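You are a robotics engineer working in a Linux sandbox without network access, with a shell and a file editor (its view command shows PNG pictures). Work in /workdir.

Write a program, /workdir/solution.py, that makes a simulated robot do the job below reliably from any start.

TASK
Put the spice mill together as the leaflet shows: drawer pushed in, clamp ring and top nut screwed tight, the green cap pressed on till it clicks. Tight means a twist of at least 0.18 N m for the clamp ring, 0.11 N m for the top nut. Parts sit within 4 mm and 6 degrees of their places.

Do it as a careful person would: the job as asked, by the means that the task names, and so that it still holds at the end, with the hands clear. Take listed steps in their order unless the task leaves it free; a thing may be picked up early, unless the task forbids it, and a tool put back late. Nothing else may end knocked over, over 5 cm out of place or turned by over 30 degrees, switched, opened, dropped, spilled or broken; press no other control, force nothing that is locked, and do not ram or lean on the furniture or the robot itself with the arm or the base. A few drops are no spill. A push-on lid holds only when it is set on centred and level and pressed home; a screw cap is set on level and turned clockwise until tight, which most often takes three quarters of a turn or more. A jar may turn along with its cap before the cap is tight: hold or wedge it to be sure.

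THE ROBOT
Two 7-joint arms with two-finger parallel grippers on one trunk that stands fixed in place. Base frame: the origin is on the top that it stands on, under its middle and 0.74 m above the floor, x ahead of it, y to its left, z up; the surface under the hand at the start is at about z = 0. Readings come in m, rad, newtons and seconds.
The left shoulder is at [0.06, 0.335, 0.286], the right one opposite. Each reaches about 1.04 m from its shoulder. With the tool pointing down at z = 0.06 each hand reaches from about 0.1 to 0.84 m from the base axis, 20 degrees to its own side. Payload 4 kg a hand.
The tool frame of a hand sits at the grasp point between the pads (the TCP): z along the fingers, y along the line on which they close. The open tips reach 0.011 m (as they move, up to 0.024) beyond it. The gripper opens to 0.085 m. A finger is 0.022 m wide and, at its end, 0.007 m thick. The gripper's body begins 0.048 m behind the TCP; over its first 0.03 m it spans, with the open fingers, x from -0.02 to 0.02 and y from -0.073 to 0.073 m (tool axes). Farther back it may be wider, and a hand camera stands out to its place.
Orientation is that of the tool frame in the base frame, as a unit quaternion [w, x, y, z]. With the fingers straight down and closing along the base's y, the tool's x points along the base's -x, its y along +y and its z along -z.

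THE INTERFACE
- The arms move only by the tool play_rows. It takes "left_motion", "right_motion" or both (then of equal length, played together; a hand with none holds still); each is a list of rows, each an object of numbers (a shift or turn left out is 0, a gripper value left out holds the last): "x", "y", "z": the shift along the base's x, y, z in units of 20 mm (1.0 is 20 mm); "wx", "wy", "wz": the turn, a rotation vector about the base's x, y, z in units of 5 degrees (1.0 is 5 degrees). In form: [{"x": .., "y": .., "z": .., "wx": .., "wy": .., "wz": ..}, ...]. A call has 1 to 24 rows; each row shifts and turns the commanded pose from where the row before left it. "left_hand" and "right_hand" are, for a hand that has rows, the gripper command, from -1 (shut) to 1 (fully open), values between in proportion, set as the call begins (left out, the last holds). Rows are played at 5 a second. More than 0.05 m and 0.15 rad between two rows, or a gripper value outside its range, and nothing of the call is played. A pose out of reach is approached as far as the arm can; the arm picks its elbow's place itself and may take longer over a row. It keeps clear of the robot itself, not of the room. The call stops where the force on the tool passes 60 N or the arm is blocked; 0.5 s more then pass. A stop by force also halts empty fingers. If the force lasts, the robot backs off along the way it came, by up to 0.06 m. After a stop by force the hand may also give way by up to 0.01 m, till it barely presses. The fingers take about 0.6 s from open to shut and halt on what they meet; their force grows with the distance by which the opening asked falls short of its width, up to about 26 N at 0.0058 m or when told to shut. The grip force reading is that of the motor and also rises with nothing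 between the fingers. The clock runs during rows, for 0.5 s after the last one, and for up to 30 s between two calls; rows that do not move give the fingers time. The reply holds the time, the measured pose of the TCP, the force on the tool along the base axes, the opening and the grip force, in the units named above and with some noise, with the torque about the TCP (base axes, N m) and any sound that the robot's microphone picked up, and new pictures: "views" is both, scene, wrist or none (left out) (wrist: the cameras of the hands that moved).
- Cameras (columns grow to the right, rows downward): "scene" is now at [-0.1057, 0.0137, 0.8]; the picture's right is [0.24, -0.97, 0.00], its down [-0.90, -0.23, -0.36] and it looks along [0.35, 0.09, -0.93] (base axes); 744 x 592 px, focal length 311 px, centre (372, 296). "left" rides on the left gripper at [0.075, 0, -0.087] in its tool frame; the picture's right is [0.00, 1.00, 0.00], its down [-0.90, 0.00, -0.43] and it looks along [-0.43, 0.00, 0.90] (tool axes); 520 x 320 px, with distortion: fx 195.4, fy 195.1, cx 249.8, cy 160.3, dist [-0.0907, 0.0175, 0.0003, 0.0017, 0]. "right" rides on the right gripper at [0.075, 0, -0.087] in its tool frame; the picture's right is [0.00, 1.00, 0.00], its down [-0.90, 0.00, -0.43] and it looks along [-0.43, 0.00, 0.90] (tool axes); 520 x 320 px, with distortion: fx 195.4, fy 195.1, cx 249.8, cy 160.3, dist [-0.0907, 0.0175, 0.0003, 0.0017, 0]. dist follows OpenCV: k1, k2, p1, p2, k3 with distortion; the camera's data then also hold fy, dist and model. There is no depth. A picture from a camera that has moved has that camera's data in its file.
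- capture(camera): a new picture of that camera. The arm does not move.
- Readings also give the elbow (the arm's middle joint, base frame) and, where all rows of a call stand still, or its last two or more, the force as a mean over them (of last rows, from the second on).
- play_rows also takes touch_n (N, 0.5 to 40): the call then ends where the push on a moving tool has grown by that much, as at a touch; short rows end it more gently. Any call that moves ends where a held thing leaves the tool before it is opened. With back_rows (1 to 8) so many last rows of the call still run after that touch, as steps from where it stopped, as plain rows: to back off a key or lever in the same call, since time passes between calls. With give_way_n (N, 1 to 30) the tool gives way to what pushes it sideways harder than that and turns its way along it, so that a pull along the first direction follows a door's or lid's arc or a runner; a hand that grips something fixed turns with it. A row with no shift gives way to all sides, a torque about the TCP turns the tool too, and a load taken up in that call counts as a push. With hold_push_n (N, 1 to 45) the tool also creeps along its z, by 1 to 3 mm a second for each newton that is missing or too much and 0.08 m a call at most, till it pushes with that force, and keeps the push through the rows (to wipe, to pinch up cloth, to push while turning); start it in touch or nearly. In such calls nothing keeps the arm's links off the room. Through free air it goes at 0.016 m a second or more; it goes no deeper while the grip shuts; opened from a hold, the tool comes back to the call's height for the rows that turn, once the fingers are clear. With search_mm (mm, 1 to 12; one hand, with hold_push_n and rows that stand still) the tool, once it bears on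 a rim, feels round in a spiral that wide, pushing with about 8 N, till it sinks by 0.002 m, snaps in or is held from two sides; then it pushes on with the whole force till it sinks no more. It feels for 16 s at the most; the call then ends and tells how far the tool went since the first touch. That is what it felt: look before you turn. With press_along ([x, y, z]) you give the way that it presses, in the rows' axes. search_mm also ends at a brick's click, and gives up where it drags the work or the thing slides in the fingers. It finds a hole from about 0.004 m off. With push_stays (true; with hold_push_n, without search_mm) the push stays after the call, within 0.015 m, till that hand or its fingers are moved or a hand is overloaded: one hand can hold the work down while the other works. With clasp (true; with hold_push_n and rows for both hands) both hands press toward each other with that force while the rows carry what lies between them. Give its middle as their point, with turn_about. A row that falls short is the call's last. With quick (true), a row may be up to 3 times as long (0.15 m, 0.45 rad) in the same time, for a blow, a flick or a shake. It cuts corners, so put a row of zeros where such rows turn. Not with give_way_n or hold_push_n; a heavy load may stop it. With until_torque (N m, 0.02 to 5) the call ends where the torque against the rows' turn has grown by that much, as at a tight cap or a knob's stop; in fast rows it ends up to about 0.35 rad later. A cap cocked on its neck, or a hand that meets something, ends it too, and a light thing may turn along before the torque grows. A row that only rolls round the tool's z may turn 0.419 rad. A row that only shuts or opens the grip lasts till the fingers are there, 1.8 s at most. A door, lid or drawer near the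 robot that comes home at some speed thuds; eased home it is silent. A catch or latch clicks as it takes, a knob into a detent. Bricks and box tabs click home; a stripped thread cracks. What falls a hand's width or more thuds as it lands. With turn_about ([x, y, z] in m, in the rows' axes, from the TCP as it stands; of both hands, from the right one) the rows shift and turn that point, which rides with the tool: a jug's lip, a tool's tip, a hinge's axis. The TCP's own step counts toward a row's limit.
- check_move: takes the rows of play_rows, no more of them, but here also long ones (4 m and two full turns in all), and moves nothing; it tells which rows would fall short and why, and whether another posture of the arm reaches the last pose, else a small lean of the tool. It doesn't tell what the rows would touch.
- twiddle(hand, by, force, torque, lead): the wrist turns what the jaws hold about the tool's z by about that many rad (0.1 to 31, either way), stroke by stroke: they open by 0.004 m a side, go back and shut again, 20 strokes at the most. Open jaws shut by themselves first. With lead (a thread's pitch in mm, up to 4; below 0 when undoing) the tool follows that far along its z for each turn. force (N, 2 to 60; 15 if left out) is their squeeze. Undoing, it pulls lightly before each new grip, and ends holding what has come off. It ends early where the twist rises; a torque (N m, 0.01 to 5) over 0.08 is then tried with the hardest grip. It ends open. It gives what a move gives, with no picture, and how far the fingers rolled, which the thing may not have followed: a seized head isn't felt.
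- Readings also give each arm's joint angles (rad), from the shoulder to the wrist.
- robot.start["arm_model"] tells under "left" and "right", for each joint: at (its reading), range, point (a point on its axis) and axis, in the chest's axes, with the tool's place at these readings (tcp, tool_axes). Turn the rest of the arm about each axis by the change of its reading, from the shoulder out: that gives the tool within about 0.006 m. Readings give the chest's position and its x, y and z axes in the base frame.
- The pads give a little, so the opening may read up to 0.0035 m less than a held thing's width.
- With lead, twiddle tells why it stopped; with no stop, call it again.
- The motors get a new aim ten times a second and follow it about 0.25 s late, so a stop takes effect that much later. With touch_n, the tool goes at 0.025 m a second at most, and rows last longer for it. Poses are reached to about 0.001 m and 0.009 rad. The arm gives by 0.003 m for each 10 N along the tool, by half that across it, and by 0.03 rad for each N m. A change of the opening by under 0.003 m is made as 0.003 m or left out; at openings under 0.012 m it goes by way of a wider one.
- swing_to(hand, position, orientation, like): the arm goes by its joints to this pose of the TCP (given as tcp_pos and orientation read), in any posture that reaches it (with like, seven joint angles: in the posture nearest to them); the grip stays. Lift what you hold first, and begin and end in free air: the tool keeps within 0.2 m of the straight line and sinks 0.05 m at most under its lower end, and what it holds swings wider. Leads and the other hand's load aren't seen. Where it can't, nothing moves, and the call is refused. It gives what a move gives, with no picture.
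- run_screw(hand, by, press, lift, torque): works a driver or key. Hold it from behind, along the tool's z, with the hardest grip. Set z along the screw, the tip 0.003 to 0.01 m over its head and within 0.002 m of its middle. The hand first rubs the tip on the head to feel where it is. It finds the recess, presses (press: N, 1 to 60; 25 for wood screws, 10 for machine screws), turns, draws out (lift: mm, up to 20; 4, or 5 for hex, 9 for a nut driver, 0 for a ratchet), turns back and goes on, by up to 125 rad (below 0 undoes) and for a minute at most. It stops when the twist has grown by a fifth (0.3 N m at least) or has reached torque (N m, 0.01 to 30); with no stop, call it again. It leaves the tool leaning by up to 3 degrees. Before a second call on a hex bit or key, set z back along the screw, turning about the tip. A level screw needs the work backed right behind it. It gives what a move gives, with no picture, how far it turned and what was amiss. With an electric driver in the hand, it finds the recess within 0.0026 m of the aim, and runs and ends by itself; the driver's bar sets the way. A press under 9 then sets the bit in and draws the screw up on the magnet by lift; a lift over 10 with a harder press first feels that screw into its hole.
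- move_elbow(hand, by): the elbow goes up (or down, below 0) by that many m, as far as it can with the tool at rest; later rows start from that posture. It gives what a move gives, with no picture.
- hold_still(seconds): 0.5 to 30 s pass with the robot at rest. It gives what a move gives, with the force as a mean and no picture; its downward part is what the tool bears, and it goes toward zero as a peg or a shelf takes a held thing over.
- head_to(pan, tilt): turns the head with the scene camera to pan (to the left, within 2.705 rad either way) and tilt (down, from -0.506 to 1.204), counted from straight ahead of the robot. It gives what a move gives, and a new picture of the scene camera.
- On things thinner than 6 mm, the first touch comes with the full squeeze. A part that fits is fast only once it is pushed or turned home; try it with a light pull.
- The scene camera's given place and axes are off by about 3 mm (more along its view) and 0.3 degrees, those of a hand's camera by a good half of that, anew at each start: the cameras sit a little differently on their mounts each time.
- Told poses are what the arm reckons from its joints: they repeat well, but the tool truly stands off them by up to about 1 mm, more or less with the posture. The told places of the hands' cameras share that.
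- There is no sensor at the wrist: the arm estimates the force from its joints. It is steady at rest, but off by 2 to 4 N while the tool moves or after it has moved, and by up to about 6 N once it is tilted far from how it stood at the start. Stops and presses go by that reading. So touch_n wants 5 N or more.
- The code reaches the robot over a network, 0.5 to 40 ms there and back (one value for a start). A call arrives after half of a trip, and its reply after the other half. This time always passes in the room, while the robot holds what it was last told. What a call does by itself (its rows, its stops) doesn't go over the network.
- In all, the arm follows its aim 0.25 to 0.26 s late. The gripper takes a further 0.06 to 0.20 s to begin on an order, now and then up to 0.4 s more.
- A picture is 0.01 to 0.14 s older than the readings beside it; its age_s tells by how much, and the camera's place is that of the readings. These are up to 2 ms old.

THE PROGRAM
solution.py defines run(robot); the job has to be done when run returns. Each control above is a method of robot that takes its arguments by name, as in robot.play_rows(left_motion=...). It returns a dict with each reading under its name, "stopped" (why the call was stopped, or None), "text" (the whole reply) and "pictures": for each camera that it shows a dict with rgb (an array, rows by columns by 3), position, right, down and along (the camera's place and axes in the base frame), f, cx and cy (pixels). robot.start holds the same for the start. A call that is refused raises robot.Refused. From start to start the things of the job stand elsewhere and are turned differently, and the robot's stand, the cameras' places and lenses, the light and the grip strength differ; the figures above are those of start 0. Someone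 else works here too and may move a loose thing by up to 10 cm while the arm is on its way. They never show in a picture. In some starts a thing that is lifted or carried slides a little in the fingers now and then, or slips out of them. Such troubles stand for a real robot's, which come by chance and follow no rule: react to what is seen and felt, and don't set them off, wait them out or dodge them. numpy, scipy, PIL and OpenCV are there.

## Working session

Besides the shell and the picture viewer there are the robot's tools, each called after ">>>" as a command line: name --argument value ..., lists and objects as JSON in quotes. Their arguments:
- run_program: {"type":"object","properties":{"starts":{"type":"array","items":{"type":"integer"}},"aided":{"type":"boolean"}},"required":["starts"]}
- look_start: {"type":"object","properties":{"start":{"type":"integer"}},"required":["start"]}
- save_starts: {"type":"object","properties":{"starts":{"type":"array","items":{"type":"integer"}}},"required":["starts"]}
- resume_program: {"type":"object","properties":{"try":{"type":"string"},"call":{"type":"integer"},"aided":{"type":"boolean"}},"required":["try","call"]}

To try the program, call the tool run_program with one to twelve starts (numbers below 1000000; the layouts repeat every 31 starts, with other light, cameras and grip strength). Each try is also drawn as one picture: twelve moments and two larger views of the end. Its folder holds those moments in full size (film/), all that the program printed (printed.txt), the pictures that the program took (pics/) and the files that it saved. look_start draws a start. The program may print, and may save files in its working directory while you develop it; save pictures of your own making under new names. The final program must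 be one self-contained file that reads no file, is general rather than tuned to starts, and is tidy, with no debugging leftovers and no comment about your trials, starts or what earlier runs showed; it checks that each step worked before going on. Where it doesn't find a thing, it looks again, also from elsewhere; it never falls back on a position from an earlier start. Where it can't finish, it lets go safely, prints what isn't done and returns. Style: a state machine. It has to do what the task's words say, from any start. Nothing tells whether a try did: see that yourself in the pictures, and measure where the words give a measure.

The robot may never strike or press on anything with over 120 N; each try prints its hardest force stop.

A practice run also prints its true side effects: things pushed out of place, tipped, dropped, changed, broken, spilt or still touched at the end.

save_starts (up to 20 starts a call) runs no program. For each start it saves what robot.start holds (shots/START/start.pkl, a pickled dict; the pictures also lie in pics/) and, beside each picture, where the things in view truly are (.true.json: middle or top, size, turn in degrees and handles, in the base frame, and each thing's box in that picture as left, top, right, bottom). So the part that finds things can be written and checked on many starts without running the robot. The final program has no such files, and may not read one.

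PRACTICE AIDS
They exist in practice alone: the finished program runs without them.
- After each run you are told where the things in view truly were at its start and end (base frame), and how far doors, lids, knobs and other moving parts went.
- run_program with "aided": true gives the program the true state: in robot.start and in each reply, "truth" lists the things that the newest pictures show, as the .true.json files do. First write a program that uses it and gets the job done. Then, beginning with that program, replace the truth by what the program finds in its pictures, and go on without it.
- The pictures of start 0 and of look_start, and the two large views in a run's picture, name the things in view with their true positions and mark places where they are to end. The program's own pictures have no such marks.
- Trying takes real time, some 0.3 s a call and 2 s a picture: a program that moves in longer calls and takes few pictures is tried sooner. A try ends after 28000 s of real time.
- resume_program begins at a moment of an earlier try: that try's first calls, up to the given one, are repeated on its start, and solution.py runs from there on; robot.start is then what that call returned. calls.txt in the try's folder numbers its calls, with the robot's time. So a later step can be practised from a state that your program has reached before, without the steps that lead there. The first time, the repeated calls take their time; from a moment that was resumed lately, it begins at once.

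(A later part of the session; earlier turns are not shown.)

```bash
cd /workdir && cat src/i_scout.py src/h_move.py
```

```text
# ----------------------------------------------------------------------------
# Looking for things
# ----------------------------------------------------------------------------

SEARCH_ORDER = ('box', 'hopper', 'lid', 'drawer', 'crank', 'thrust washer', 'cap', 'clamp ring', 'top nut', 'spindle',
                'burr ring', 'lock collar', 'knob')
LEANS = [-EZ] + [about(heading(a), 25) @ -EZ for a in range(0, 360, 45)]
SCANS = ((0.32, 0.0), (0.34, 0.05), (0.32, -0.04))


class Scout(Mover):
    """Keeps the world up to date with the cameras."""

    def __init__(self, robot):
        super().__init__(robot)
        self.scans = itertools.cycle(SCANS)

    def look(self, hand, subject=None):
        return self.screened(self.rig.look(hand), subject)

    def screened(self, view, subject):
        """Tells a picture which things may stand in front of its subject."""
        view.screens = self.world.standing(without=[subject]) + [
            (hand.load.part.shape, hand.pose @ hand.load.hold)
            for hand in self.rig.hands if hand.load and hand.load.part is not subject]
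        return view

    def look_at(self, subject, point=None, radius=None, wanted=EZ, unlike=None):
        """A picture of a ball round a point (by default the subject), from near the wanted side."""
        point = subject.middle if point is None else point
        hands = [hand for hand in self.rig.hands if hand.load] or self.rig.hands
        hand, tool = self.viewpoint(hands, subject, point, radius or subject.shape.radius, wanted, unlike)
        self.travel(hand, tool)
        return self.look(hand, subject)

    def viewpoint(self, hands, subject, point, radius, wanted, unlike):
        """The hand and its pose for a close look that is out of its own shadow and, if given, `unlike` another."""
        world = self.world
        distance = max(0.175, 0.1 + 1.6 * radius)
        slant = 25 if subject is world.in_holder else 0
        options = []
        for hand, z in itertools.product(hands, LEANS):
            unrolled = hand.unrolled(point - 0.1 * z, z)
            for roll, aside in itertools.product(range(-90, 91, 30), (0, -0.45, 0.45)):
                R = unrolled @ about(EZ, roll)
                sight = R @ [radius - 0.12 * distance, -aside * distance, -distance]
                tool = Pose(point + sight - R @ MOUNT.p, R)
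                strain = hand.strain(tool)
                if strain < 0.85 and (unlike is None or angle(sight, unlike.camera.p - point) > 23):
                    cost = (strain + length(level(point - hand.shoulder)) + abs(angle(sight, wanted) - slant) / 40
                            + angle(z, -EZ) / 80 + abs(aside) / 2 + length(turn_between(hand.aim.R, R)) / 8
                            + 0.5 * hand.resting)
                    options.append((cost, len(options), hand, tool))
        things = world.obstacles(without=[subject] + world.fitted() * subject.fitted)
        outline = point + radius * np.array([0.8 * heading(a) for a in range(0, 360, 30)] + [0 * EZ])
        best = (np.inf, None, None)
        for cost, _, hand, tool in sorted(options):
            if cost < best[0] and world.way_room(hand, [tool], WIDEST, alone=True) >= 0.02:
                eye = tool(MOUNT.p)
                behind = eye + (outline - eye) * (eye[2] - world.ground(point)) / (eye[2] - point[2])
                cost += 3 * np.any([shape.hides(pose.inv(behind), pose.inv(eye)) for shape, pose in things], axis=0).mean()
                best = min(best, (cost, hand, tool), key=by_cost)
        if best[1] is None:
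            raise Mishap('no camera gets a view of the ' + subject.name)
        return best[1:]

    # ---- the whole table ----

    def find_room(self):
        """Finds the board and the leaflet behind it with the head's camera."""
        for pan in (0, 25, -25):
            view = self.rig.overview(pan)
            board = find_board(view)
            leaflet = find_leaflet(view, board.pose)
            if min(board.support, leaflet.support) > 0.3:
                self.world.board = board.pose
                self.world.fixtures['leaflet'] = (LEAFLET, leaflet.pose)
                return
        raise Mishap('the board and the leaflet are not to be seen')

    def scan(self):
        """Pictures of the board and its surroundings from above, each time from other places."""
        world, views = self.world, []
        ahead, offset = next(self.scans)
        for hand in self.rig.hands:
            own = []
            for out in np.linspace(0.465, 0.025, 5) + offset:
                tool = Pose([ahead, world.board.p[1] + hand.side * out, 0.2], frame(-EZ, -hand.side * EY))
                while world.way_room(hand, [tool], WIDEST, alone=True) < 0.02:
                    tool = tool.shifted(0.03 * EZ)
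                self.travel(hand, tool, WIDEST)
                own.append(self.rig.look(hand))
            hand.white = board_white(own, world.board)
            for view in own:
                view.white = hand.white
            views += own
        return views

    def survey(self, least=FAINT):
        """Finds all loose parts anew; scans a second time if one is missing."""
        world, views = self.world, []
        if world.box.fitted:
            self.find_mill()
        for _ in range(2):
            views += self.scan()
            if not world.box.fitted:
                prior = freedom((10, 10, 0.1), (0.01, 0.01, 1))
                world.board = fit_shape(BOARD, world.board, views, prior, (8, 5, 3, 2, 1.2)).pose
            loose = {world.parts[name]: world.parts[name].pose for name in SEARCH_ORDER if not world.parts[name].fitted}
            for part in loose:
                part.pose = None
            for part, before in loose.items():
                fit = Search(world, part, views).anywhere(world.board.p, (0.27, 0.53))
                if fit.support >= (FAINT if before else least):
                    world.note(part, fit.pose, before)
                if part is world.box and world.clutter is None:
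                    world.clutter = find_clutter(world, views)
            if all(part.pose for part in loose):
                return

    # ---- single things ----

    def fit_closely(self, part):
        """Fits a loose part to a close picture, and to a second one unless it is plain and flat.

        A part that was missed before is looked at from a new side.
        """
        world = self.world
        views = [self.look_at(part, wanted=EZ + 0.5 * bool(part.misses) * heading(130 * part.misses))]
        fit = Search(world, part, views).best([part.middle])
        may_lean = abs(world.inside_board(part.middle)) < part.shape.radius or part is world.in_holder
        if fit.support < FAINT or (fit.support >= PLAIN and not may_lean and max(fit.pose.tilt, part.pose.tilt) <= 1):
            return fit
        world.note(part, fit.pose, part.pose)
        slant = level(part.pose.z) * np.sign(part.pose.z @ (level(world.rig.middle) - part.middle))
        views.append(self.look_at(part, wanted=EZ + 0.8 * slant, unlike=views[0]))
        return Search(world, part, views).best([part.middle])

    def inspect(self, part):
        """Finds from close by how a loose part lies; where it is gone, looks round for it."""
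        world = self.world
        if part.pose is None:
            raise Mishap('the %s is not to be seen' % part.name)
        for _ in range(3):
            fit = self.fit_closely(part)
            if fit.support < CLEAR:
                around = Search(world, part, [self.look_at(part, radius=0.13)]).anywhere(part.middle, (0.14, 0.14))
                if around.support > max(FAINT, fit.support) and length(around.pose(part.shape.middle) - part.middle) > 0.01:
                    world.note(part, around.pose, part.pose)
                    continue
                fit = around if fit.support < FAINT else fit
            if fit.support < FAINT:
                break
            world.note(part, fit.pose, part.pose)
            return
        part.pose, part.misses = None, part.misses + 1
        raise Mishap('the %s is not where it was seen' % part.name)

    def find_front(self):
        """Turns the box's frame so that its front is the side with the brass plate."""
        box = self.world.box
        sides = [box.pose @ Pose(R=about(EZ, 90 * quarter)) for quarter in range(4)]
        signs = [[] for _ in sides]
        for side, seen in sorted(zip(sides, signs), key=lambda pair: -pair[0].R[0, 1]):
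            if not seen and max(itertools.chain([0], *signs)) < 0.12:
                view = self.look_at(box, side([0, -0.06, 0.05]), 0.05, wanted=EZ - side.R[:, 1])
                pose = fit_shape(BOX, box.pose, [view], freedom(2, 0.5)).pose
                for found, sign in zip(signs, plate_signs(view, pose)):
                    found += [] if sign is None else [sign]
        box.pose = sides[np.argmax([max(found, default=0.06) for found in signs])]

    def calibrate(self, hand):
        """Finds where the hand's camera truly sits, from views of the box with the wrist rolled."""
        box = self.world.box
        above = box.pose([0, 0, 0.15])
        rows, found = [], []
        for roll in (-110, 0, 110):
            self.travel(hand, Pose(above, hand.unrolled(above, -EZ) @ about(EZ, roll)), WIDEST)
            view = self.look(hand, box)
            fit = fit_shape(BOX, box.pose, [view], freedom(10, (0.2, 0.2, 5)), (6, 4, 3, 2, 1.2, 0.8))
            if fit.support < MILL_SEEN:
                raise Mishap('the box is not where it was put')
            rows.append(np.hstack([np.eye(3)[:, :2], -view.tool.R]))
            found.append(fit.pose.p - BOARD_TOP * EZ)
        rows, found = np.vstack(rows), np.concatenate(found)
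        solution = np.linalg.lstsq(rows, found, rcond=None)[0]
        if np.abs(rows @ solution - found).max() > 1.2 * MM:
            raise Mishap('the views of the box do not agree')
        hand.mount = hand.mount.shifted(solution[2:])
        box.pose = Pose([*solution[:2], BOARD_TOP], about(EZ, fit.pose.yaw))

    def see_mill(self, view):
        """Finds the box with all that is on it in a picture, near its last place or else farther off."""
        world, box = self.world, self.world.box
        before = box.pose

        def near(step, reach, degrees):
            poses = [box.pose @ Pose(R=about(EZ, a)) for a in np.arange(-degrees, degrees + 1, step)]
            fit = find_shape(BOX, self.screened(view, box), poses, grid(step, reach, reach, 0),
                             freedom((5, 5, 0.3), (0.1, 0.1, 3)))
            world.move_mill(fit.pose)
            return fit.support >= MILL_SEEN and fit.samples >= 40

        if near(2, 16, 6):
            return True
        world.move_mill(before)
        near(4, 112, 44)
        if near(2, 8, 4):
            return True
        world.move_mill(before)
        return False

    def find_mill(self):
        box, view = self.world.box, None
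        for radius in (0.1, 0.16, 0.16):
            view = self.look_at(box, box.pose(0.1 * EZ), radius, unlike=view)
            if self.see_mill(view):
                return view
        raise Mishap('the mill is not to be seen')

    def see_fitted(self, view, part, poses, shifts, prior, shape=None):
        """Finds a part on the mill, or another shape in its stead, among these poses and shifts."""
        fit = find_shape(shape or part.shape, self.screened(view, part), poses, shifts, prior,
                         colour=None if shape else part.tint)
        seen = fit.support >= PART_SEEN and fit.samples >= 15
        if seen:
            part.pose = fit.pose
        return seen

    def see_crank(self, view):
        """Finds which way the crank points; the knob and the cap, once on, go along with it."""
        world, crank = self.world, self.world.parts['crank']
        riders = [part for part in world.fitted() if part.seat[0]]
        for part in riders:
            part.pose = None
        shape = CRANK_WITH_KNOB if riders else CRANK
        poses = [Pose(world.seat(crank).p, about(EZ, a)) for a in range(0, 360, 2)]
        seen = self.see_fitted(view, crank, poses, grid(1.5, 3, 3, 0), freedom((2, 2, 0.3), (0.7, 0.7, 3)), shape)
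        for part in riders:
            part.pose = world.seat(part)
        return seen

    def see_seated(self, view, part):
        """Whether a picture shows a part on its seat."""
        if part.name == 'crank':
            return self.see_crank(view)
        if part.name == 'drawer':
            seat = self.world.seat(part)
            shifts = (grid(1, 0, 20, 0) - 0.018 * EY) @ seat.R.T
            return self.see_fitted(view, part, [seat], shifts, freedom((1.5, 3, 1), (0.5, 0.5, 1.5), seat.R))
        return self.see_fitted(view, part, [part.pose], grid(1.5, 1.5, 1.5, 0), freedom((2, 2, 0.3), 0.2))


# ----------------------------------------------------------------------------
# Moving the hands
# ----------------------------------------------------------------------------


def expect_no_stop(stopped):
    if stopped:
        raise Mishap(stopped)


class Mover:
    """Takes the hands from place to place."""

    def __init__(self, robot):
        self.rig = Rig(robot)
        self.world = World(self.rig)
        self.planner = Planner(self.world)

    def park(self, hand):
        if not hand.resting:
            self.travel(hand, hand.rest, alone=False)

    def travel(self, hand, goal, opening=None, alone=True):
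        """Takes a hand to the goal by a free way, with the other one parked unless it is needed where it is."""
        if alone:
            self.park(self.rig.other(hand))
        if opening is not None and opening < hand.opening - 0.01:
            expect_no_stop(self.rig.grip(hand, opening))
        way = self.world.route(hand, goal, max(hand.opening, opening or 0))
        if way is None:
            raise Mishap('there is no free way for the %s hand' % hand.name)
        stopped = self.rig.play({hand: way}, {hand: opening})
        roomy = self.world.way_room(hand, [hand.pose, goal], hand.opening) >= 0.02
        if not (roomy and stopped == OUT_OF_REACH and length(goal.p - hand.pose.p) < 0.06):
            expect_no_stop(stopped)
        if roomy and ((abs(hand.joints[2]) > 0.5 and goal is not hand.rest) or not hand.sure):
            expect_no_stop(self.rig.swing(hand, goal))
        if length(hand.pose.p - goal.p) > 4 * MM:
            expect_no_stop(self.rig.grip(hand, opening))
        if length(hand.pose.p - goal.p) > 4 * MM or length(turn_between(hand.pose.R, goal.R)) > 0.04:
            hand.aim, hand.sure = hand.pose, False
            raise Mishap('the %s hand fell short of its goal' % hand.name)

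    def slide(self, hand, goal, opening=None, stride=0.015):
        expect_no_stop(self.rig.move(hand, goal, opening, stride))

    def advance(self, hand, goal, force=10, stride=0.005):
        """Goes straight to the goal or till something is touched; gives how far short it ended."""
        way = unit(goal.p - hand.aim.p)
        expect_no_stop(self.rig.touch(hand, goal, force, stride))
        return float((goal.p - hand.pose.p) @ way)

    def back_off(self, hand, opening, distance=Planner.APPROACH):
        """Opens the fingers and draws them back along themselves."""
        expect_no_stop(self.rig.grip(hand, opening))
        self.slide(hand, hand.aim.shifted(-distance * hand.aim.z))
```

```bash
cd /workdir && cat src/j_fit.py
```

```text
# ----------------------------------------------------------------------------
# Handling parts and fitting them (heights of a fit are given in mm above the seat)
# ----------------------------------------------------------------------------

THREAD_TRAVEL = 6
LIFT = 0.035
HOLD_MARGIN = 0.12


class Fitter(Scout):
    """Takes parts, moves them and puts them on the mill."""

    def __init__(self, robot):
        super().__init__(robot)
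        self.doubts = []

    # ---- taking and setting down ----

    def close_on(self, grasp):
        """Closes a hand on a part; draws it back again if the part is not there."""
        hand, part = grasp.hand, grasp.part
        tool = grasp.tool(part.pose)
        self.travel(hand, tool.shifted(-Planner.APPROACH * tool.z), grasp.opening)
        if self.advance(hand, tool) < 2.5 * MM and not self.rig.grip(hand, 0) and grasp.held:
            grasp.hold = grasp.hold.shifted(((hand.pose.inv @ part.pose).p - grasp.hold.p) * [1, 0, 1])
            return True
        self.back_off(hand, grasp.opening)
        return False

    def lift(self, grasp):
        grasp.hand.load = grasp
        if grasp.part is self.world.in_holder:
            self.world.in_holder = None
        self.slide(grasp.hand, grasp.hand.aim.shifted(LIFT * EZ))

    def see_hold(self, grasp, view):
        """Finds where a part sits between the fingers while it still stands; False if that is far from the aim."""
        part = grasp.part
        prior = freedom((2, 0.3, 0.2), (1 if grasp.handle.width < 7 else 0.1, 0.1, 0.1 if part.round else 2))
        fit = find_shape(part.shape, view.masked([]), [grasp.hold], grid(1, 12, 0, 0), prior, view.tool, margin=HOLD_MARGIN)
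        astray = (fit.pose.p - grasp.hold.p) * EX
        if fit.support < PART_SEEN:
            return True
        if length(astray) > 3.5 * MM:
            return False
        trust = min(0.6, 2 * (fit.support - PART_SEEN))
        grasp.hold = fit.pose.shifted((trust - 1) * astray)
        return True

    def see_slide(self, grasp, view):
        """Notes it if a part has slid down between the fingers, or sags."""
        part, hold, pads = grasp.part, grasp.hold, tip_reach(grasp.width) * EZ
        lever = level(hold(part.shape.middle))
        poses, prior, least = [hold], freedom((0.1, 0.3, 3), 0.1), 2.5 * MM
        if length(lever) > 0.012:
            poses = [hold.turned(about(np.cross(lever, EZ), sag), pads) for sag in range(-2, 13, 2)]
            prior, least = freedom((0.5, 0.5, 3), (3, 3, 0.1 if part.round else 1)), 1.5 * MM
        shifts = grid(1, 0, 0, 8) + 4 * MM * EZ
        fit = find_shape(part.shape, view.masked([]), poses, shifts, prior, view.tool, margin=HOLD_MARGIN)
        moved = np.linalg.norm(fit.pose(part.shape.points) - hold(part.shape.points), axis=1).max()
        if fit.support >= PART_SEEN and moved > least:
            grasp.hold = fit.pose

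    def pick(self, part, goals=None):
        """Lifts a part in a grasp that it can be fitted with; stands it on a free spot first where that is needed."""
        doubted = False
        for _ in range(7):
            self.inspect(part)
            grasp = None
            if part.pose.tilt < 2 or part is self.world.in_holder:
                grasp, _ = self.planner.choose(part, part.fitting_handles, [0], goals)
            if grasp is None:
                self.restage(part)
            elif self.close_on(grasp):
                if self.see_hold(grasp, self.look(grasp.hand, part)) or doubted:
                    self.lift(grasp)
                    return grasp
                self.back_off(grasp.hand, grasp.opening)
                doubted = True
        raise Mishap('the %s cannot be picked up' % part.name)

    def set_down(self, hand, goal):
        grasp = hand.load
        tool = grasp.tool(goal)
        self.travel(hand, tool.shifted(0.025 * EZ))
        if self.advance(hand, tool.shifted(-2 * MM * EZ), 7, 3 * MM) > 12 * MM:
            raise Mishap('something lies where the %s was to go' % grasp.part.name)
        hand.load = None
        if grasp.part.name == 'spindle':
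            self.world.in_holder = grasp.part
        self.world.note(grasp.part, goal)
        self.back_off(hand, grasp.opening)

    def move_part(self, part, goals):
        """Moves a part to one of the poses that `goals(grasp)` lists; clears a neighbour if there is no room."""
        for _ in range(4):
            grasp, goal = self.planner.choose(part, part.handles, PITCHES, goals)
            if grasp is None:
                self.clear_round(part)
            elif self.close_on(grasp):
                self.lift(grasp)
                self.set_down(grasp.hand, goal)
                return
            self.inspect(part)
        raise Mishap('the %s cannot be moved' % part.name)

    def clear_round(self, part):
        """Moves the nearest loose part that can be taken away from this one."""
        world = self.world
        gaps = {other: gap_between(part.shape, part.pose, other.shape, other.pose, 0.06) for other in world.parts.values()
                if other.pose and not other.fitted and other not in (part, world.box, world.in_holder)}
        for other in sorted((other for other in gaps if gaps[other] < 0.06), key=gaps.get):
            self.inspect(other)
            grasp, goal = self.planner.choose(other, other.handles, PITCHES, self.planner.stagings(other))
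            if grasp and self.close_on(grasp):
                self.lift(grasp)
                self.set_down(grasp.hand, goal)
                return
        raise Mishap('no grasp gets at the ' + part.name)

    def restage(self, part):
        self.move_part(part, self.planner.stagings(part))

    def put_back(self, hand):
        """Takes what a hand holds clear of the mill and sets it down."""
        grasp, world = hand.load, self.world
        part, pose = grasp.part, hand.aim @ grasp.hold
        if world.box.pose and length(level(pose(part.shape.middle) - world.box.pose.p)) < 0.12:
            rise = world.mill_top() + 0.015 - pose(part.shape.points)[:, 2].min()
            self.slide(hand, hand.aim.shifted(max(rise, 0.01) * EZ), stride=0.008)
        goal = self.planner.easiest(grasp, self.planner.stagings(part)(grasp))
        if goal is None:
            raise Mishap('there is no room to set the %s down' % part.name)
        self.set_down(hand, goal)

    def withdraw(self):
        """Empties both hands safely and parks them."""
        for hand in sorted(self.rig.hands, key=lambda hand: hand.load is not None):
            if hand.load and not hand.load.held:
                hand.load.part.pose, hand.load = None, None
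            if hand.load:
                self.put_back(hand)
            elif self.world.way_room(hand, [hand.pose], hand.opening) < 0.02:
                self.back_off(hand, hand.opening + 8 * MM)
            self.park(hand)

    # ---- the box and its drawer ----

    def place_box(self):
        """Has the box stand flat where both hands can work on it, and measures the cameras against it."""
        world, box = self.world, self.world.box
        self.inspect(box)
        self.find_front()
        site, blockers = self.planner.site()
        world.reserved = [(MILL_ROOM, site), (DRAWER_ROOM, site)]
        for part in blockers:
            self.inspect(part)
            self.restage(part)
        if site is not box.pose:
            self.move_part(box, lambda grasp: [(0, site)])
        for hand in self.rig.hands:
            self.calibrate(hand)
        box.fitted = True

    def insert_drawer(self):
        """Sets the drawer most of the way into the box."""
        world, drawer = self.world, self.world.parts['drawer']

        def before_box(out, rise):
            return world.seat(drawer) @ Pose([0, -out, rise * MM])

        grasp = self.pick(drawer, lambda grasp: [(0, before_box(DRAWER_OUT, 0))])
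        hand = grasp.hand
        self.hover(grasp, lambda: grasp.tool(before_box(DRAWER_OUT, 70)))
        for rise in (3, 6, 0.5, 3):
            self.hover(grasp, lambda: grasp.tool(before_box(DRAWER_OUT, rise)))
            start = grasp.tool(before_box(DRAWER_OUT, rise))
            self.slide(hand, start)
            self.advance(hand, grasp.tool(before_box(DRAWER_LEFT, rise)))
            self.see_mill(self.look(hand))
            if length(hand.pose(grasp.hold.p) - before_box(DRAWER_LEFT, rise).p) < 0.012:
                drawer.pose, drawer.fitted, hand.load = before_box(DRAWER_LEFT, 0), True, None
                self.back_off(hand, grasp.opening)
                return
            self.slide(hand, start)
        world.box.fitted = False
        raise Mishap('the drawer does not go into the box')

    def drawer_gap(self):
        """How far the drawer stands out."""
        world, drawer, view = self.world, self.world.parts['drawer'], None
        for _ in range(3):
            box = world.box.pose
            view = self.look_at(drawer, box([0, -0.05, 0.04]), 0.06, EZ - 0.7 * box.R[:, 1], view)
            if self.see_mill(view) and self.see_seated(view, drawer):
                return -world.seat(drawer).inv(drawer.pose.p)[1]
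        raise Mishap('the drawer is not to be seen')

    def push_drawer(self):
        """Pushes the drawer home by its knob."""
        for _ in range(4):
            gap = self.drawer_gap()
            if gap < 1.5 * MM:
                self.world.reserved = [(MILL_ROOM, self.world.box.pose)]
                return
            hand, start = self.planner.drawer_push(gap + 0.012)
            inward = self.world.box.pose.R[:, 1]
            self.travel(hand, start.shifted(0.03 * EZ), 0)
            if self.advance(hand, start) < 3 * MM:
                self.slide(hand, start.shifted((gap + 0.0135) * inward), stride=0.004)
                self.slide(hand, hand.aim.shifted(-0.015 * inward))
            self.back_off(hand, 0)
        raise Mishap('the drawer does not shut')

    # ---- parts that go on from above ----

    def hover(self, grasp, place):
        """Holds a part at `place()`, which goes by the mill, and sees both from there."""
        world, hand = self.world, grasp.hand
        for _ in range(4):
            self.travel(hand, place())
            if not grasp.held:
                raise Mishap('the %s slipped out of the fingers' % grasp.part.name)
            view = self.look(hand)
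            if self.see_mill(view):
                for part in (world.parts['lid'], world.parts['crank']):
                    if part.fitted:
                        self.see_seated(view, part)
                self.see_slide(grasp, view)
                if length(place().p - hand.aim.p) < 0.012:
                    return
            else:
                self.find_mill()
        raise Mishap('the mill does not stay in sight')

    def aim(self, grasp, entry):
        """Brings a part just over where it first may touch the mill; gives the tool's pose with the part seated."""
        world, hand, spin = self.world, grasp.hand, self.planner.spin(grasp)

        def seated():
            return grasp.tool(Pose(world.seat(grasp.part).p, spin))

        self.hover(grasp, lambda: lookout(seated(), entry))
        for height in (entry + 12, entry + 4):
            self.slide(hand, seated().shifted(height * MM * EZ))
        return seated()

    def put_on(self, part, entry, slack=3.5, rest=0, twist=0):
        """Lowers a part till it bears within `slack` of `rest`; gives the hand, which still holds it."""
        grasp = self.pick(part)
        hand = grasp.hand
        for dabs in (6, 15, 30):
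            seated = self.aim(grasp, entry)
            if self.feel_in(hand, seated.shifted(rest * MM * EZ), slack * MM, twist, dabs):
                return hand
            self.slide(hand, hand.aim.shifted((seated.p[2] + (entry + 12) * MM - hand.aim.p[2]) * EZ), stride=0.008)
        part.misses += 1
        raise Mishap('the %s does not go on' % part.name)

    def feel_in(self, hand, goal, slack, twist, dabs):
        """Lowers the load till it bears near the goal, and feels round for the hole wherever it bears earlier."""
        beyond = 4 * MM
        for _ in range(8):
            short = self.advance(hand, Pose([*hand.aim.p[:2], goal.p[2] - beyond], hand.aim.R), 5, 1.5 * MM) - beyond
            if short < MM - beyond:
                before = self.world.box.pose
                return self.see_mill(self.look(hand)) and length(self.world.box.pose.p - before.p) < 3 * MM
            if short < slack:
                return True
            if not self.peck(hand, goal, twist, dabs):
                break
        return False

    def peck(self, hand, seat, twist, dabs):
        """Dabs the load on a rim, each time where the hole is now likeliest, till it sinks."""
        steps = np.arange(-20, 21) * 0.2 * MM
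        places = np.stack(np.meshgrid(steps, steps), -1)
        chance = (1 + ((places / [MM, 0.7 * MM]) ** 2).sum(-1) / 4) ** -3
        rim, place, lag = hand.pose.p[2], np.zeros(2), level(hand.aim.p - hand.pose.p)
        axis = (seat @ hand.load.hold).p

        def pose(height, degrees):
            tool = Pose(level(seat([*place, 0])) + (rim + height * MM) * EZ, seat.R)
            return tool.turned(about(EZ, degrees), axis + tool.p - seat.p).shifted(lag)

        for k in range(dabs):
            turns = np.linspace(-twist, twist, 2 * twist // 7 + 1) * (-1) ** k
            lifted = hand.aim.shifted((rim + 2 * MM - hand.aim.p[2]) * EZ)
            way = [lifted] * 2 + hand.straight(lifted, pose(2.5, turns[0])) + [pose(2.5, turns[0]), pose(-0.5, turns[0])]
            expect_no_stop(self.rig.play({hand: way + [pose(-2.5, degrees) for degrees in turns]}))
            if hand.pose.p[2] < rim - 1.5 * MM:
                return True
            lagging = level(hand.aim.p - hand.pose.p)
            tried = place + (seat.R.T @ (lag - lagging))[:2]
            lag = (lag + lagging) / 2
            chance *= 1 - 0.9 * np.exp(-(np.linalg.norm(places - tried, axis=-1) / (0.55 * MM)) ** 4)
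            place = places.reshape(-1, 2)[np.argmax(ndimage.gaussian_filter(chance, 1.8))]
        return False

    def settle(self, hand):
        """Counts what a hand holds as seated on the mill."""
        grasp, hand.load = hand.load, None
        grasp.part.pose = Pose(self.world.seat(grasp.part).p, about(EZ, (hand.pose @ grasp.hold).yaw))
        grasp.part.fitted = True
        return grasp

    def leave(self, hand, part, opening):
        """Lets go of a part on the mill and makes sure by sight that it stays there."""
        world = self.world
        self.back_off(hand, opening, 0.03)
        tool = hand.aim if abs(hand.roll(hand.aim)) < 120 else Pose(hand.aim.p, hand.unrolled(hand.aim.p, -EZ))
        self.travel(hand, lookout(tool, max(0.0, world.mill_top() - tool.p[2]) / MM + 20))
        view = self.look(hand)
        for _ in range(2):
            if self.see_mill(view) and self.see_seated(view, part):
                return
            view = self.look_at(part, radius=0.06, unlike=view)
        seat, part.pose, part.fitted = part.pose, None, False
        self.survey(CLEAR)
        if part.pose:
            raise Mishap('the %s came off the mill' % part.name)
        part.pose, part.fitted = seat, True
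        self.doubts.append('the %s was felt to go on, but could not be seen on its seat' % part.name)

    def fit(self, part, **heights):
        hand = self.put_on(part, **heights)
        self.leave(hand, part, self.settle(hand).opening)

    def press_on(self, part, entry):
        """Presses a part home till it clicks."""
        snaps = self.rig.snaps
        hand = self.put_on(part, entry, rest=1)
        for force in (14, 6, 6):
            if self.rig.snaps == snaps and hand.force[2] < 24:
                self.advance(hand, hand.aim.shifted(-(force + 1) * MM * EZ), force, MM)
        self.slide(hand, hand.aim.shifted((hand.pose.p[2] - hand.aim.p[2]) * EZ), stride=0.005)
        if self.rig.snaps == snaps:
            part.misses += 1
            raise Mishap('the %s does not click' % part.name)
        self.leave(hand, part, self.settle(hand).opening)

    # ---- screwing ----

    def screwing_hand(self, part):
        """The hand that is round a part on the mill's axis: the one that brought it, if the other can brace the mill."""
        cranked = self.world.parts['crank'].fitted
        for hand in self.rig.hands:
            if hand.load:
                opening = self.settle(hand).opening
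                if cranked:
                    self.see_crank(self.look(hand))
                if self.planner.stop(self.rig.other(hand), part):
                    return hand
                self.back_off(hand, opening)
        view = self.find_mill()
        if cranked:
            self.see_crank(view)
        hand = min(self.rig.hands, key=lambda hand: length(hand.shoulder - part.middle)
                   + (self.planner.stop(self.rig.other(hand), part) is None))
        tool = self.planner.over(hand, part).shifted(THREAD_TRAVEL / 2 * MM * EZ)
        self.travel(hand, tool.shifted(Planner.APPROACH * EZ), part.handles[0].width * MM + SPARE)
        if self.advance(hand, tool) > 3 * MM:
            raise Mishap('the fingers do not get round the ' + part.name)
        return hand

    def brace(self, hand, part):
        """Puts a hand's shut fingers in the way of the box or the crank, which would turn along with the part."""
        tool = self.planner.stop(hand, part)
        if tool:
            self.travel(hand, tool.shifted(-Planner.APPROACH * tool.z), 0, alone=False)
            if self.advance(hand, tool, 8) > 3 * MM:
                self.slide(hand, hand.aim.shifted(-2 * MM * tool.z))

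    def tighten(self, part, lead, torque):
        """Screws a part down till the twist has twice reached this torque at the end of its thread."""
        hand = self.screwing_hand(part)
        other, axis = self.rig.other(hand), hand.pose.p
        self.brace(other, part)
        thread, tight = 2 * np.pi * THREAD_TRAVEL / lead, 0
        while tight < 2 and part.screwed < thread + 12:
            reply = self.rig.twiddle(hand, by=3 if tight else 9, force=20, torque=torque, lead=lead)
            part.screwed += abs(reply['fingers rolled'])
            if reply['stopped'] and 'torque asked' not in reply['stopped']:
                raise Mishap(reply['stopped'])
            tight = tight + 1 if reply['stopped'] else 0
            self.slide(hand, Pose([*axis[:2], hand.aim.p[2]], frame(-EZ, hand.aim.R[:, 0])))
        if not other.resting:
            self.back_off(other, 0)
        if tight < 2 or part.screwed < 0.7 * thread:
            self.unscrew(hand, part, lead)
            raise Mishap('the %s does not run down its thread' % part.name)
        self.leave(hand, part, part.handles[0].width * MM + SPARE)

    def unscrew(self, hand, part, lead):
        """Takes a part off its thread again and keeps it in the fingers."""
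        handle, left = part.handles[0], part.screwed + 3
        while left > 1:
            rolled = abs(self.rig.twiddle(hand, by=-min(left, 12), force=20, lead=-lead)['fingers rolled'])
            left = 0 if hand.opening < handle.width * MM + 2 * MM or rolled < 1 else left - rolled
        expect_no_stop(self.rig.grip(hand, 0))
        part.fitted, part.screwed = False, 0.0
        hand.load = Grasp(part, handle, hand, plain_hold(handle, frame(-EZ, EX)), 0, handle.width * MM + SPARE)

    # ---- the crank's place ----

    def crank_error(self):
        """How far the crank has to turn to point as the leaflet shows it."""
        world, crank, view = self.world, self.world.parts['crank'], None
        for _ in range(3):
            view = self.look_at(crank, world.seat(crank).p, 0.07, unlike=view)
            if self.see_mill(view) and self.see_crank(view):
                return wrap(world.box.pose.yaw - world.crank_bearing())
        raise Mishap('the crank is not to be seen')

    def turn_crank(self):
        """Leads the crank round by its knob, loosely between the fingers, and centres it by shutting them."""
        width = self.world.parts['knob'].handles[0].width * MM
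        for _ in range(5):
            error = self.crank_error()
            if abs(error) < 1.7:
                return
            hand, way = self.planner.crank_way(error)
            self.travel(hand, way[0].shifted(Planner.APPROACH * EZ), width + 0.012)
            if self.advance(hand, way[0]) < 3 * MM:
                expect_no_stop(self.rig.play({hand: way}, {hand: width + 4 * MM}))
                expect_no_stop(self.rig.grip(hand, width - MM))
                self.world.turn_crank(way[-1].yaw - way[0].yaw)
            self.back_off(hand, width + 0.012)
        raise Mishap('the crank does not stay in its place')


def lookout(tool, height):
    """A pose from which the hand's camera sees what was between the fingers, from 30 mm over this height."""
    return tool.shifted((height + 30) * MM * EZ - 0.035 * unit(level(tool.R[:, 0])))
```

```bash
cd /workdir && cat src/k_job.py dbg.py rv.py ex8.py
```

```text
# ----------------------------------------------------------------------------
# The job
# ----------------------------------------------------------------------------

MOST_MISHAPS_IN_A_STATE, MOST_MISHAPS = 5, 14


class State(Enum):
    SURVEY = 'find the parts'
    BOX = 'stand the box ready'
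    DRAWER = 'put the drawer in'
    PUSH_DRAWER = 'push the drawer home'
    BURR_RING = 'put the burr ring in'
    CLAMP_RING = 'set the clamp ring on'
    TIGHTEN_CLAMP_RING = 'screw the clamp ring tight'
    SPINDLE = 'put the spindle in'
    HOPPER = 'put the hopper on'
    LID = 'put the lid on'
    THRUST_WASHER = 'put the thrust washer on'
    CRANK = 'put the crank on'
    LOCK_COLLAR = 'put the lock collar on'
    TOP_NUT = 'set the top nut on'
    TIGHTEN_TOP_NUT = 'screw the top nut tight'
    KNOB = 'put the knob on'
    CAP = 'press the cap on'
    TURN_CRANK = 'turn the crank to its place'
    CHECK = 'check the finished mill'
    RECOVER = 'recover'
    DONE = 'done'
    FAILED = 'failed'


class Job(Fitter):
    """The state machine. A state that meets a mishap leads to RECOVER, which goes back to the first open step."""

    def __init__(self, robot):
        super().__init__(robot)
        self.errors = (Mishap, robot.Refused)
        self.steps = {
            State.SURVEY: self.find_everything,
            State.BOX: self.place_box,
            State.DRAWER: self.insert_drawer,
            State.PUSH_DRAWER: self.push_drawer,
            State.BURR_RING: lambda: self.fit(self.part_of(State.BURR_RING), entry=16, rest=8),
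            State.CLAMP_RING: lambda: self.put_on(self.part_of(State.CLAMP_RING), entry=12, rest=THREAD_TRAVEL),
            State.TIGHTEN_CLAMP_RING: lambda: self.tighten(self.part_of(State.CLAMP_RING), lead=2, torque=0.28),
            State.SPINDLE: lambda: self.fit(self.part_of(State.SPINDLE), entry=36, slack=6),
            State.HOPPER: lambda: self.fit(self.part_of(State.HOPPER), entry=105),
            State.LID: lambda: self.fit(self.part_of(State.LID), entry=60),
            State.THRUST_WASHER: lambda: self.fit(self.part_of(State.THRUST_WASHER), entry=36, slack=5),
            State.CRANK: lambda: self.fit(self.part_of(State.CRANK), entry=27, slack=7, twist=32),
            State.LOCK_COLLAR: lambda: self.fit(self.part_of(State.LOCK_COLLAR), entry=16, slack=8),
            State.TOP_NUT: lambda: self.put_on(self.part_of(State.TOP_NUT), entry=12, rest=THREAD_TRAVEL),
            State.TIGHTEN_TOP_NUT: lambda: self.tighten(self.part_of(State.TOP_NUT), lead=1, torque=0.17),
            State.KNOB: lambda: self.fit(self.part_of(State.KNOB), entry=36, slack=20),
            State.CAP: lambda: self.press_on(self.part_of(State.CAP), entry=10),
            State.TURN_CRANK: self.turn_crank,
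            State.CHECK: self.check,
        }
        self.open = list(self.steps)
        self.mishaps = dict.fromkeys(State, 0)

    def part_of(self, state):
        """The part that a state puts on, if any."""
        return self.world.parts.get(state.name.lower().replace('_', ' '))

    def find_everything(self):
        for hand in self.rig.hands:
            self.park(hand)
        self.find_room()
        self.survey()

    def check(self):
        if self.drawer_gap() > 3.5 * MM:
            self.doubts.append('the drawer has not stayed shut')
        self.withdraw()

    def recover(self):
        """Frees the hands, reopens the steps of parts that are not on the mill, and finds the loose parts again."""
        self.withdraw()
        undone = [state for state in self.steps if self.part_of(state) and not self.part_of(state).fitted]
        self.open = [state for state in self.steps if state in self.open or state in undone]
        if State.SURVEY not in self.open:
            self.survey()

    def next_state(self, state):
        """Does what a state asks for and gives the state that follows."""
        try:
            if state is State.RECOVER:
                self.recover()
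            else:
                self.steps[state]()
                self.open.remove(state)
            return self.open[0] if self.open else State.DONE
        except self.errors as error:
            print('Mishap (%s): %s' % (state.value, error))
            self.mishaps[state] += 1
            spent = self.mishaps[state] >= MOST_MISHAPS_IN_A_STATE or sum(self.mishaps.values()) >= MOST_MISHAPS
            return State.FAILED if spent else State.RECOVER

    def give_up(self):
        try:
            self.withdraw()
        except self.errors as error:
            print('The hands could not be cleared: %s' % error)
        print('Not done: ' + '; '.join(state.value for state in self.open))

    def run(self):
        state = State.SURVEY
        while state not in (State.DONE, State.FAILED):
            state = self.next_state(state)
        if state is State.FAILED:
            self.give_up()
        else:
            print('The mill is put together.')
        for doubt in self.doubts:
            print('Unsure: ' + doubt)


def run(robot):
    Job(robot).run()


# ---- development only ----
import pickle, time, os, re, traceback
np.set_printoptions(precision=1, suppress=True, linewidth=200)
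NAMES = {'box': 'spice mill box', 'drawer': 'mill drawer', 'spindle': 'mill spindle', 'hopper': 'mill hopper', 'lid': 'hopper lid', 'crank': 'mill crank', 'knob': 'crank knob', 'cap': 'knob cap'}
def save(name, obj): pickle.dump(obj, open(name + '.pkl', 'wb'))
def pp(p): return None if p is None else (p.p, p.R)
def up(t): return None if t is None else Pose(*t)
def log(*a):
    with open('log.txt', 'a') as f: print(*a, file=f)
class Spy:
    def __init__(self, robot):
        self.r = robot; self.n = 0; self.t0 = time.time(); self.T = {}; self.Refused = robot.Refused; self.start = dict(robot.start); self.note(robot.start); self.last = robot.start
    def note(self, o):
        for t in o.get('truth') or []: self.T[t['name']] = t
    def __getattr__(self, k):
        def f(**a):
            o = getattr(self.r, k)(**a); self.n += 1; self.note(o); self.last = o
            with open('joints.txt', 'a') as out:
                for h in ('left', 'right'):
                    if h + '_motion' in a or a.get('hand') == h:
                        print(self.n, o['time'], int(time.time() - self.t0), k[:4], h[0], len(a.get(h + '_motion', ())), np.array(o[h + '_tcp_pos']) * 1e3, np.round(np.degrees(o[h + '_joint angles'])).astype(int), np.array(o[h + '_contact_force']), o[h + '_opening'], self.said()[:150], file=out)
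            s = self.said()
            if s and 'as much as was asked' not in s and k != 'head_to' or 'heard' in s: log('  #%d said:' % self.n, s[:200])
            return o
        return f
    def truth(self, name): return self.T.get(NAMES.get(name, name))
    def said(self):
        return ' | '.join(l for l in self.last['text'].splitlines() if not re.match(r'(left|right)_|(left|right) joints allow|chest|head pan|time:|truth|picture|stops so far', l))[:600]
def snapshot(w):
    s = w.rig.robot; W = w.world
    return dict(n=s.n, T=dict(s.T), arm_model=s.start['arm_model'], board=pp(W.board), fixtures={k: pp(v[1]) for k, v in W.fixtures.items()},
        clutter=W.clutter and [b.span for b in W.clutter.solids], reserved=[pp(r[1]) for r in W.reserved], in_holder=bool(W.in_holder), open=[x.name for x in w.open],
        parts={k: (pp(p.pose), p.fitted, p.screwed) for k, p in W.parts.items()},
        hands={h.name: (pp(h.mount), pp(h.aim), h.white, h.load and (h.load.part.name, h.load.part.handles.index(h.load.handle), pp(h.load.hold), h.load.pitch, h.load.opening), pp(h.pose), h.opening) for h in w.rig.hands})
def revive(w, d):
    W = w.world; W.board = up(d['board'])
    for k, v in d['fixtures'].items(): W.fixtures[k] = ({'leaflet': LEAFLET, 'holder': HOLDER}.get(k, POST), up(v))
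    W.clutter = d['clutter'] and Shape(*[Block(*(s / MM)) for s in d['clutter']]); W.reserved = list(zip((MILL_ROOM, DRAWER_ROOM), map(up, d['reserved']))); W.in_holder = W.parts['spindle'] if d['in_holder'] else None; W.holder = W.fixtures.get('holder', [0, None])[1]
    for k, (p, f, sc) in d['parts'].items(): W.parts[k].pose = up(p); W.parts[k].fitted = f; W.parts[k].screwed = sc
    for h in w.rig.hands:
        m, a, h.white, l, pose, h.opening = d['hands'][h.name]; h.mount = up(m); h.aim = up(a); h.pose = up(pose); h.load = None
        if l: p = W.parts[l[0]]; h.load = Grasp(p, p.handles[l[1]], h, up(l[2]), l[3], l[4])
    w.open = [State[x] for x in d['open']]
def resumed(robot, path):
    d = pickle.load(open(path, 'rb')); s = Spy(robot); s.start['arm_model'] = d['arm_model']; s.n = d['n']; s.T = {**d['T'], **s.T}
    w = Dev(s); revive(w, d); return w
class Dev(Job):
    stop_at = None; skip = ()
    def __init__(w, robot):
        Job.__init__(w, robot); w.s = robot; look = w.rig.look; w.depth = 0
        def kept(hand):
            v = look(hand); v.n = w.s.n
            save('v%03d' % w.s.n, dict(rgb=np.clip(v.rgb * 64, 0, 65535).astype(np.uint16), camera=pp(v.camera), tool=pp(v.tool), focal=v.focal, centre=v.centre, dist=v.dist, clear=np.packbits(v.clear), hand=hand.name, world=snapshot(w)))
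            return v
        w.rig.look = kept
    def err(w, part, pose=None):
        t = w.s.truth(part.name); pose = pose or part.pose
        if pose is None: return 'LOST'
        own = 'at %s tilt %d' % (np.round(pose(part.shape.middle) * 1e3).astype(int), round(pose.tilt))
        if not t: return own
        return own + '/%d err %s%s' % (t['tilt'], (pose(part.shape.middle) - t['centre']) * 1e3, '' if part.round else ' yaw %.1f' % wrap(pose.yaw - t['yaw']))
    def say(w, *a): log('  #%d t%d' % (w.s.n, w.rig.reply['time']), *a)
    def next_state(w, state):
        if state.name == w.stop_at: return State.DONE
        if state.name in w.skip:
            h = next(h for h in w.rig.hands if h.load); g = w.settle(h); g.part.pose = g.part.pose.shifted(0.006 * EZ); w.leave(h, g.part, g.opening); w.open.remove(state); return w.open[0]
        save('mark_%03d_%s' % (w.s.n, state.name), snapshot(w)); log('STATE', state.name, 'call', w.s.n, 't', w.rig.reply['time'], 'real', int(time.time() - w.s.t0))
        n = sum(w.mishaps.values()); nxt = Job.next_state(w, state)
        if sum(w.mishaps.values()) > n: log('MISHAP in', state.name, 'call', w.s.n)
        return nxt
    def survey(w, *a):
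        Job.survey(w, *a)
        for p in w.world.parts.values():
            if not p.fitted: log('    ', p.name, w.err(p))
    def inspect(w, p):
        FITS.clear()
        try: Job.inspect(w, p)
        finally: w.say('inspect', p.name, w.err(p), 'q', ' '.join(FITS))
    def find_front(w): Job.find_front(w); w.say('front', w.err(w.world.box))
    def calibrate(w, h): Job.calibrate(w, h); w.say('calib', h.name, (h.mount.p - MOUNT.p) * 1e3, w.err(w.world.box))
    def close_on(w, g):
        r = Job.close_on(w, g); w.say('close_on', g.part.name, g.hand.name, 'pitch', g.pitch, 'open %.0f' % (g.opening * 1e3), 'now %.1f' % (g.hand.opening * 1e3), r); return r
    def set_down(w, h, goal):
        p = h.load.part; Job.set_down(w, h, goal); w.say('set_down', p.name, np.round(p.middle * 1e3), 'tilt %d' % p.pose.tilt)
    def see_hold(w, g, v, *a):
        m = g.part.shape.middle; b = g.hold; FITS.clear(); r = Job.see_hold(w, g, v, *a)
        w.say('hold', g.part.name, r, 'seen', (LAST[0].pose(m) - b(m))[:1] * 1e3, 'change', (g.hold(m) - b(m)) * 1e3, np.degrees(turn_between(b.R, g.hold.R)), FITS, w.err(g.part, v.tool @ g.hold)); return r
    def see_slide(w, g, v):
        m = g.part.shape.middle; b = g.hold; FITS.clear(); Job.see_slide(w, g, v)
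        w.say('slide', g.part.name, 'change' if b is not g.hold else 'kept', (LAST[0].pose(m) - b(m)) * 1e3, np.degrees(turn_between(b.R, LAST[0].pose.R)), FITS, w.err(g.part, v.tool @ g.hold))
    def brace(w, h, p): Job.brace(w, h, p); w.say('brace', h.name, w.world.box.pose.inv(h.pose.p) * 1e3, h.pose.z, 'F', h.force)
    def see_mill(w, v):
        b = w.world.box.pose; FITS.clear(); r = Job.see_mill(w, v); w.say('mill', r, FITS, 'moved', (w.world.box.pose.p - b.p)[:2] * 1e3, w.err(w.world.box)); return r
    def see_fitted(w, v, p, *a):
        FITS.clear(); r = Job.see_fitted(w, v, p, *a); w.say('seated', p.name, r, FITS, w.err(p)); return r
    def feel_in(w, h, goal, *a):
        r = Job.feel_in(w, h, goal, *a); w.say('feel_in', r, goal.inv(h.pose.p) * [1e3, 1e3, -1e3], 'F', h.force); return r
    def peck(w, h, seat, *a):
        n = w.s.n; z = h.pose.p[2] - seat.p[2]; r = Job.peck(w, h, seat, *a); w.say('peck', r, 'at %.1f' % (z * 1e3), 'x', w.s.n - n, seat.inv(h.pose.p)[:2] * 1e3); return r
FITS = []; LAST = [0]
def _spy():
    global find_shape
    fs, best, init = find_shape, Search.best, Mishap.__init__
    def find_shape(*a, **k): f = LAST[0] = fs(*a, **k); FITS.append('%.2f/%d' % (f.support, f.samples)); return f
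    def b(self, spots): f = best(self, spots); FITS.append('%.2f(t%d)' % (f.support, f.pose.tilt if f.pose else -1)); return f
    Search.best = b
    def i(self, *a): init(self, *a); log('  RAISE', *a)
    Mishap.__init__ = i
_spy()
def run(robot):
    w = Dev(Spy(robot)); w.stop_at = STOP; w.skip = SKIP; go(w)
def go(w):
    state = w.open[0]
    while state not in (State.DONE, State.FAILED): state = w.next_state(state)
    if state is State.FAILED: w.give_up()
    log('END', state.name, w.doubts, 't', w.rig.reply['time'], 'real', int(time.time() - w.s.t0)); print(state.name, w.doubts)
STOP = None; SKIP = ()
"""offline replay of a kept view: w,v,hand = replay(run, n)"""
import glob,pickle,json,sys,time,os
from PIL import Image
_d=open('/workdir/dbg.py').read().replace("open('log.txt', 'a')","open('/dev/stdout', 'a')")
exec(compile(''.join(open(f).read() for f in sorted(glob.glob('/workdir/src/[a-y]_*.py')))+_d,'all.py','exec'))
from vis0 import tile,load
_s=open('/workdir/dev.py').read(); exec(_s[_s.index('def overlay'):])
class Fake:
    Refused=KeyError
    def __init__(s): s.start=load('/workdir/shots/0/start.pkl')
def rundir(r): return glob.glob('/workdir/runs/%s*'%r)[0]
def world(d):
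    for h in d["hands"].values(): pass
    f=Fake(); f.start['arm_model']=d['arm_model']; s=Spy(f); s.T=d['T']; s.n=d['n']; w=Dev(s); revive(w,d); return w
def replay(r,n):
    v=kept('%s/v%03d'%(rundir(r),n)); w=world(v.d['world']); return w,v,getattr(w.rig,v.d['hand'])
def marked(r,n): return world(load(glob.glob('%s/mark_%03d_*'%(rundir(r),n))[0]))
def views(r): return sorted(int(f[-7:-4]) for f in glob.glob(rundir(r)+'/v*.pkl'))
def run(robot):
    w=Dev(Spy(robot)); W=w.world; P=w.planner; w.find_everything()
    def shots(p,n=3):
        for k in range(n+1):
            try:
                t=w.s.truth(p.name); v=w.look_at(p,np.array(t['centre']),wanted=EZ+0.6*bool(k)*heading(40+120*k))
                log('SHOT',p.name,v.n,w.s.truth(p.name)['tilt'],np.round(p.pose.z,2).tolist())
            except Mishap: pass
        t=w.s.truth(p.name); p.pose=p.pose.shifted(level(np.array(t['centre'])-p.middle))
    def flip(p,tilt):
        spots=W.free_spots(p,5); shape=p.shape
        def goals(g):
            o=[]
            R=about(g.hold.R[1],-tilt*np.sign(g.pitch)); lean=angle(R@g.hold.R[2],-EZ); foot=level(R@shape.middle)+EZ*(shape.points@R[2]).min()
            if not g.pitch or lean>68: return o
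            return [(lean/60+0.1*k,Pose(s,about(EZ,y))@Pose(-foot,R)) for k,s in enumerate(spots) for y in range(0,360,30)]
        g,goal=P.choose(p,p.handles,PITCHES,goals)
        if g and w.close_on(g):
            w.lift(g); w.set_down(g.hand,goal); shots(p)
        else: log('no flip',p.name,tilt,g)
    odd=[p for p in W.parts.values() if p.shape.radius<0.035 and w.s.truth(p.name)['tilt']>5]
    for p in odd: shots(p)
    names=[p.name for p in odd]
    plan=[('cap',90),('cap',135),('lock collar',90)] if 'knob' in names and w.s.truth('top nut')['tilt']>60 else [('top nut',90),('top nut',165)] if 'burr ring' in names else [('thrust washer',90),('clamp ring',90)] if 'cap' in names else [('cap',90),('cap',165)]
    for n,t in plan:
        try: flip(W.parts[n],t)
        except Mishap: w.withdraw()
```

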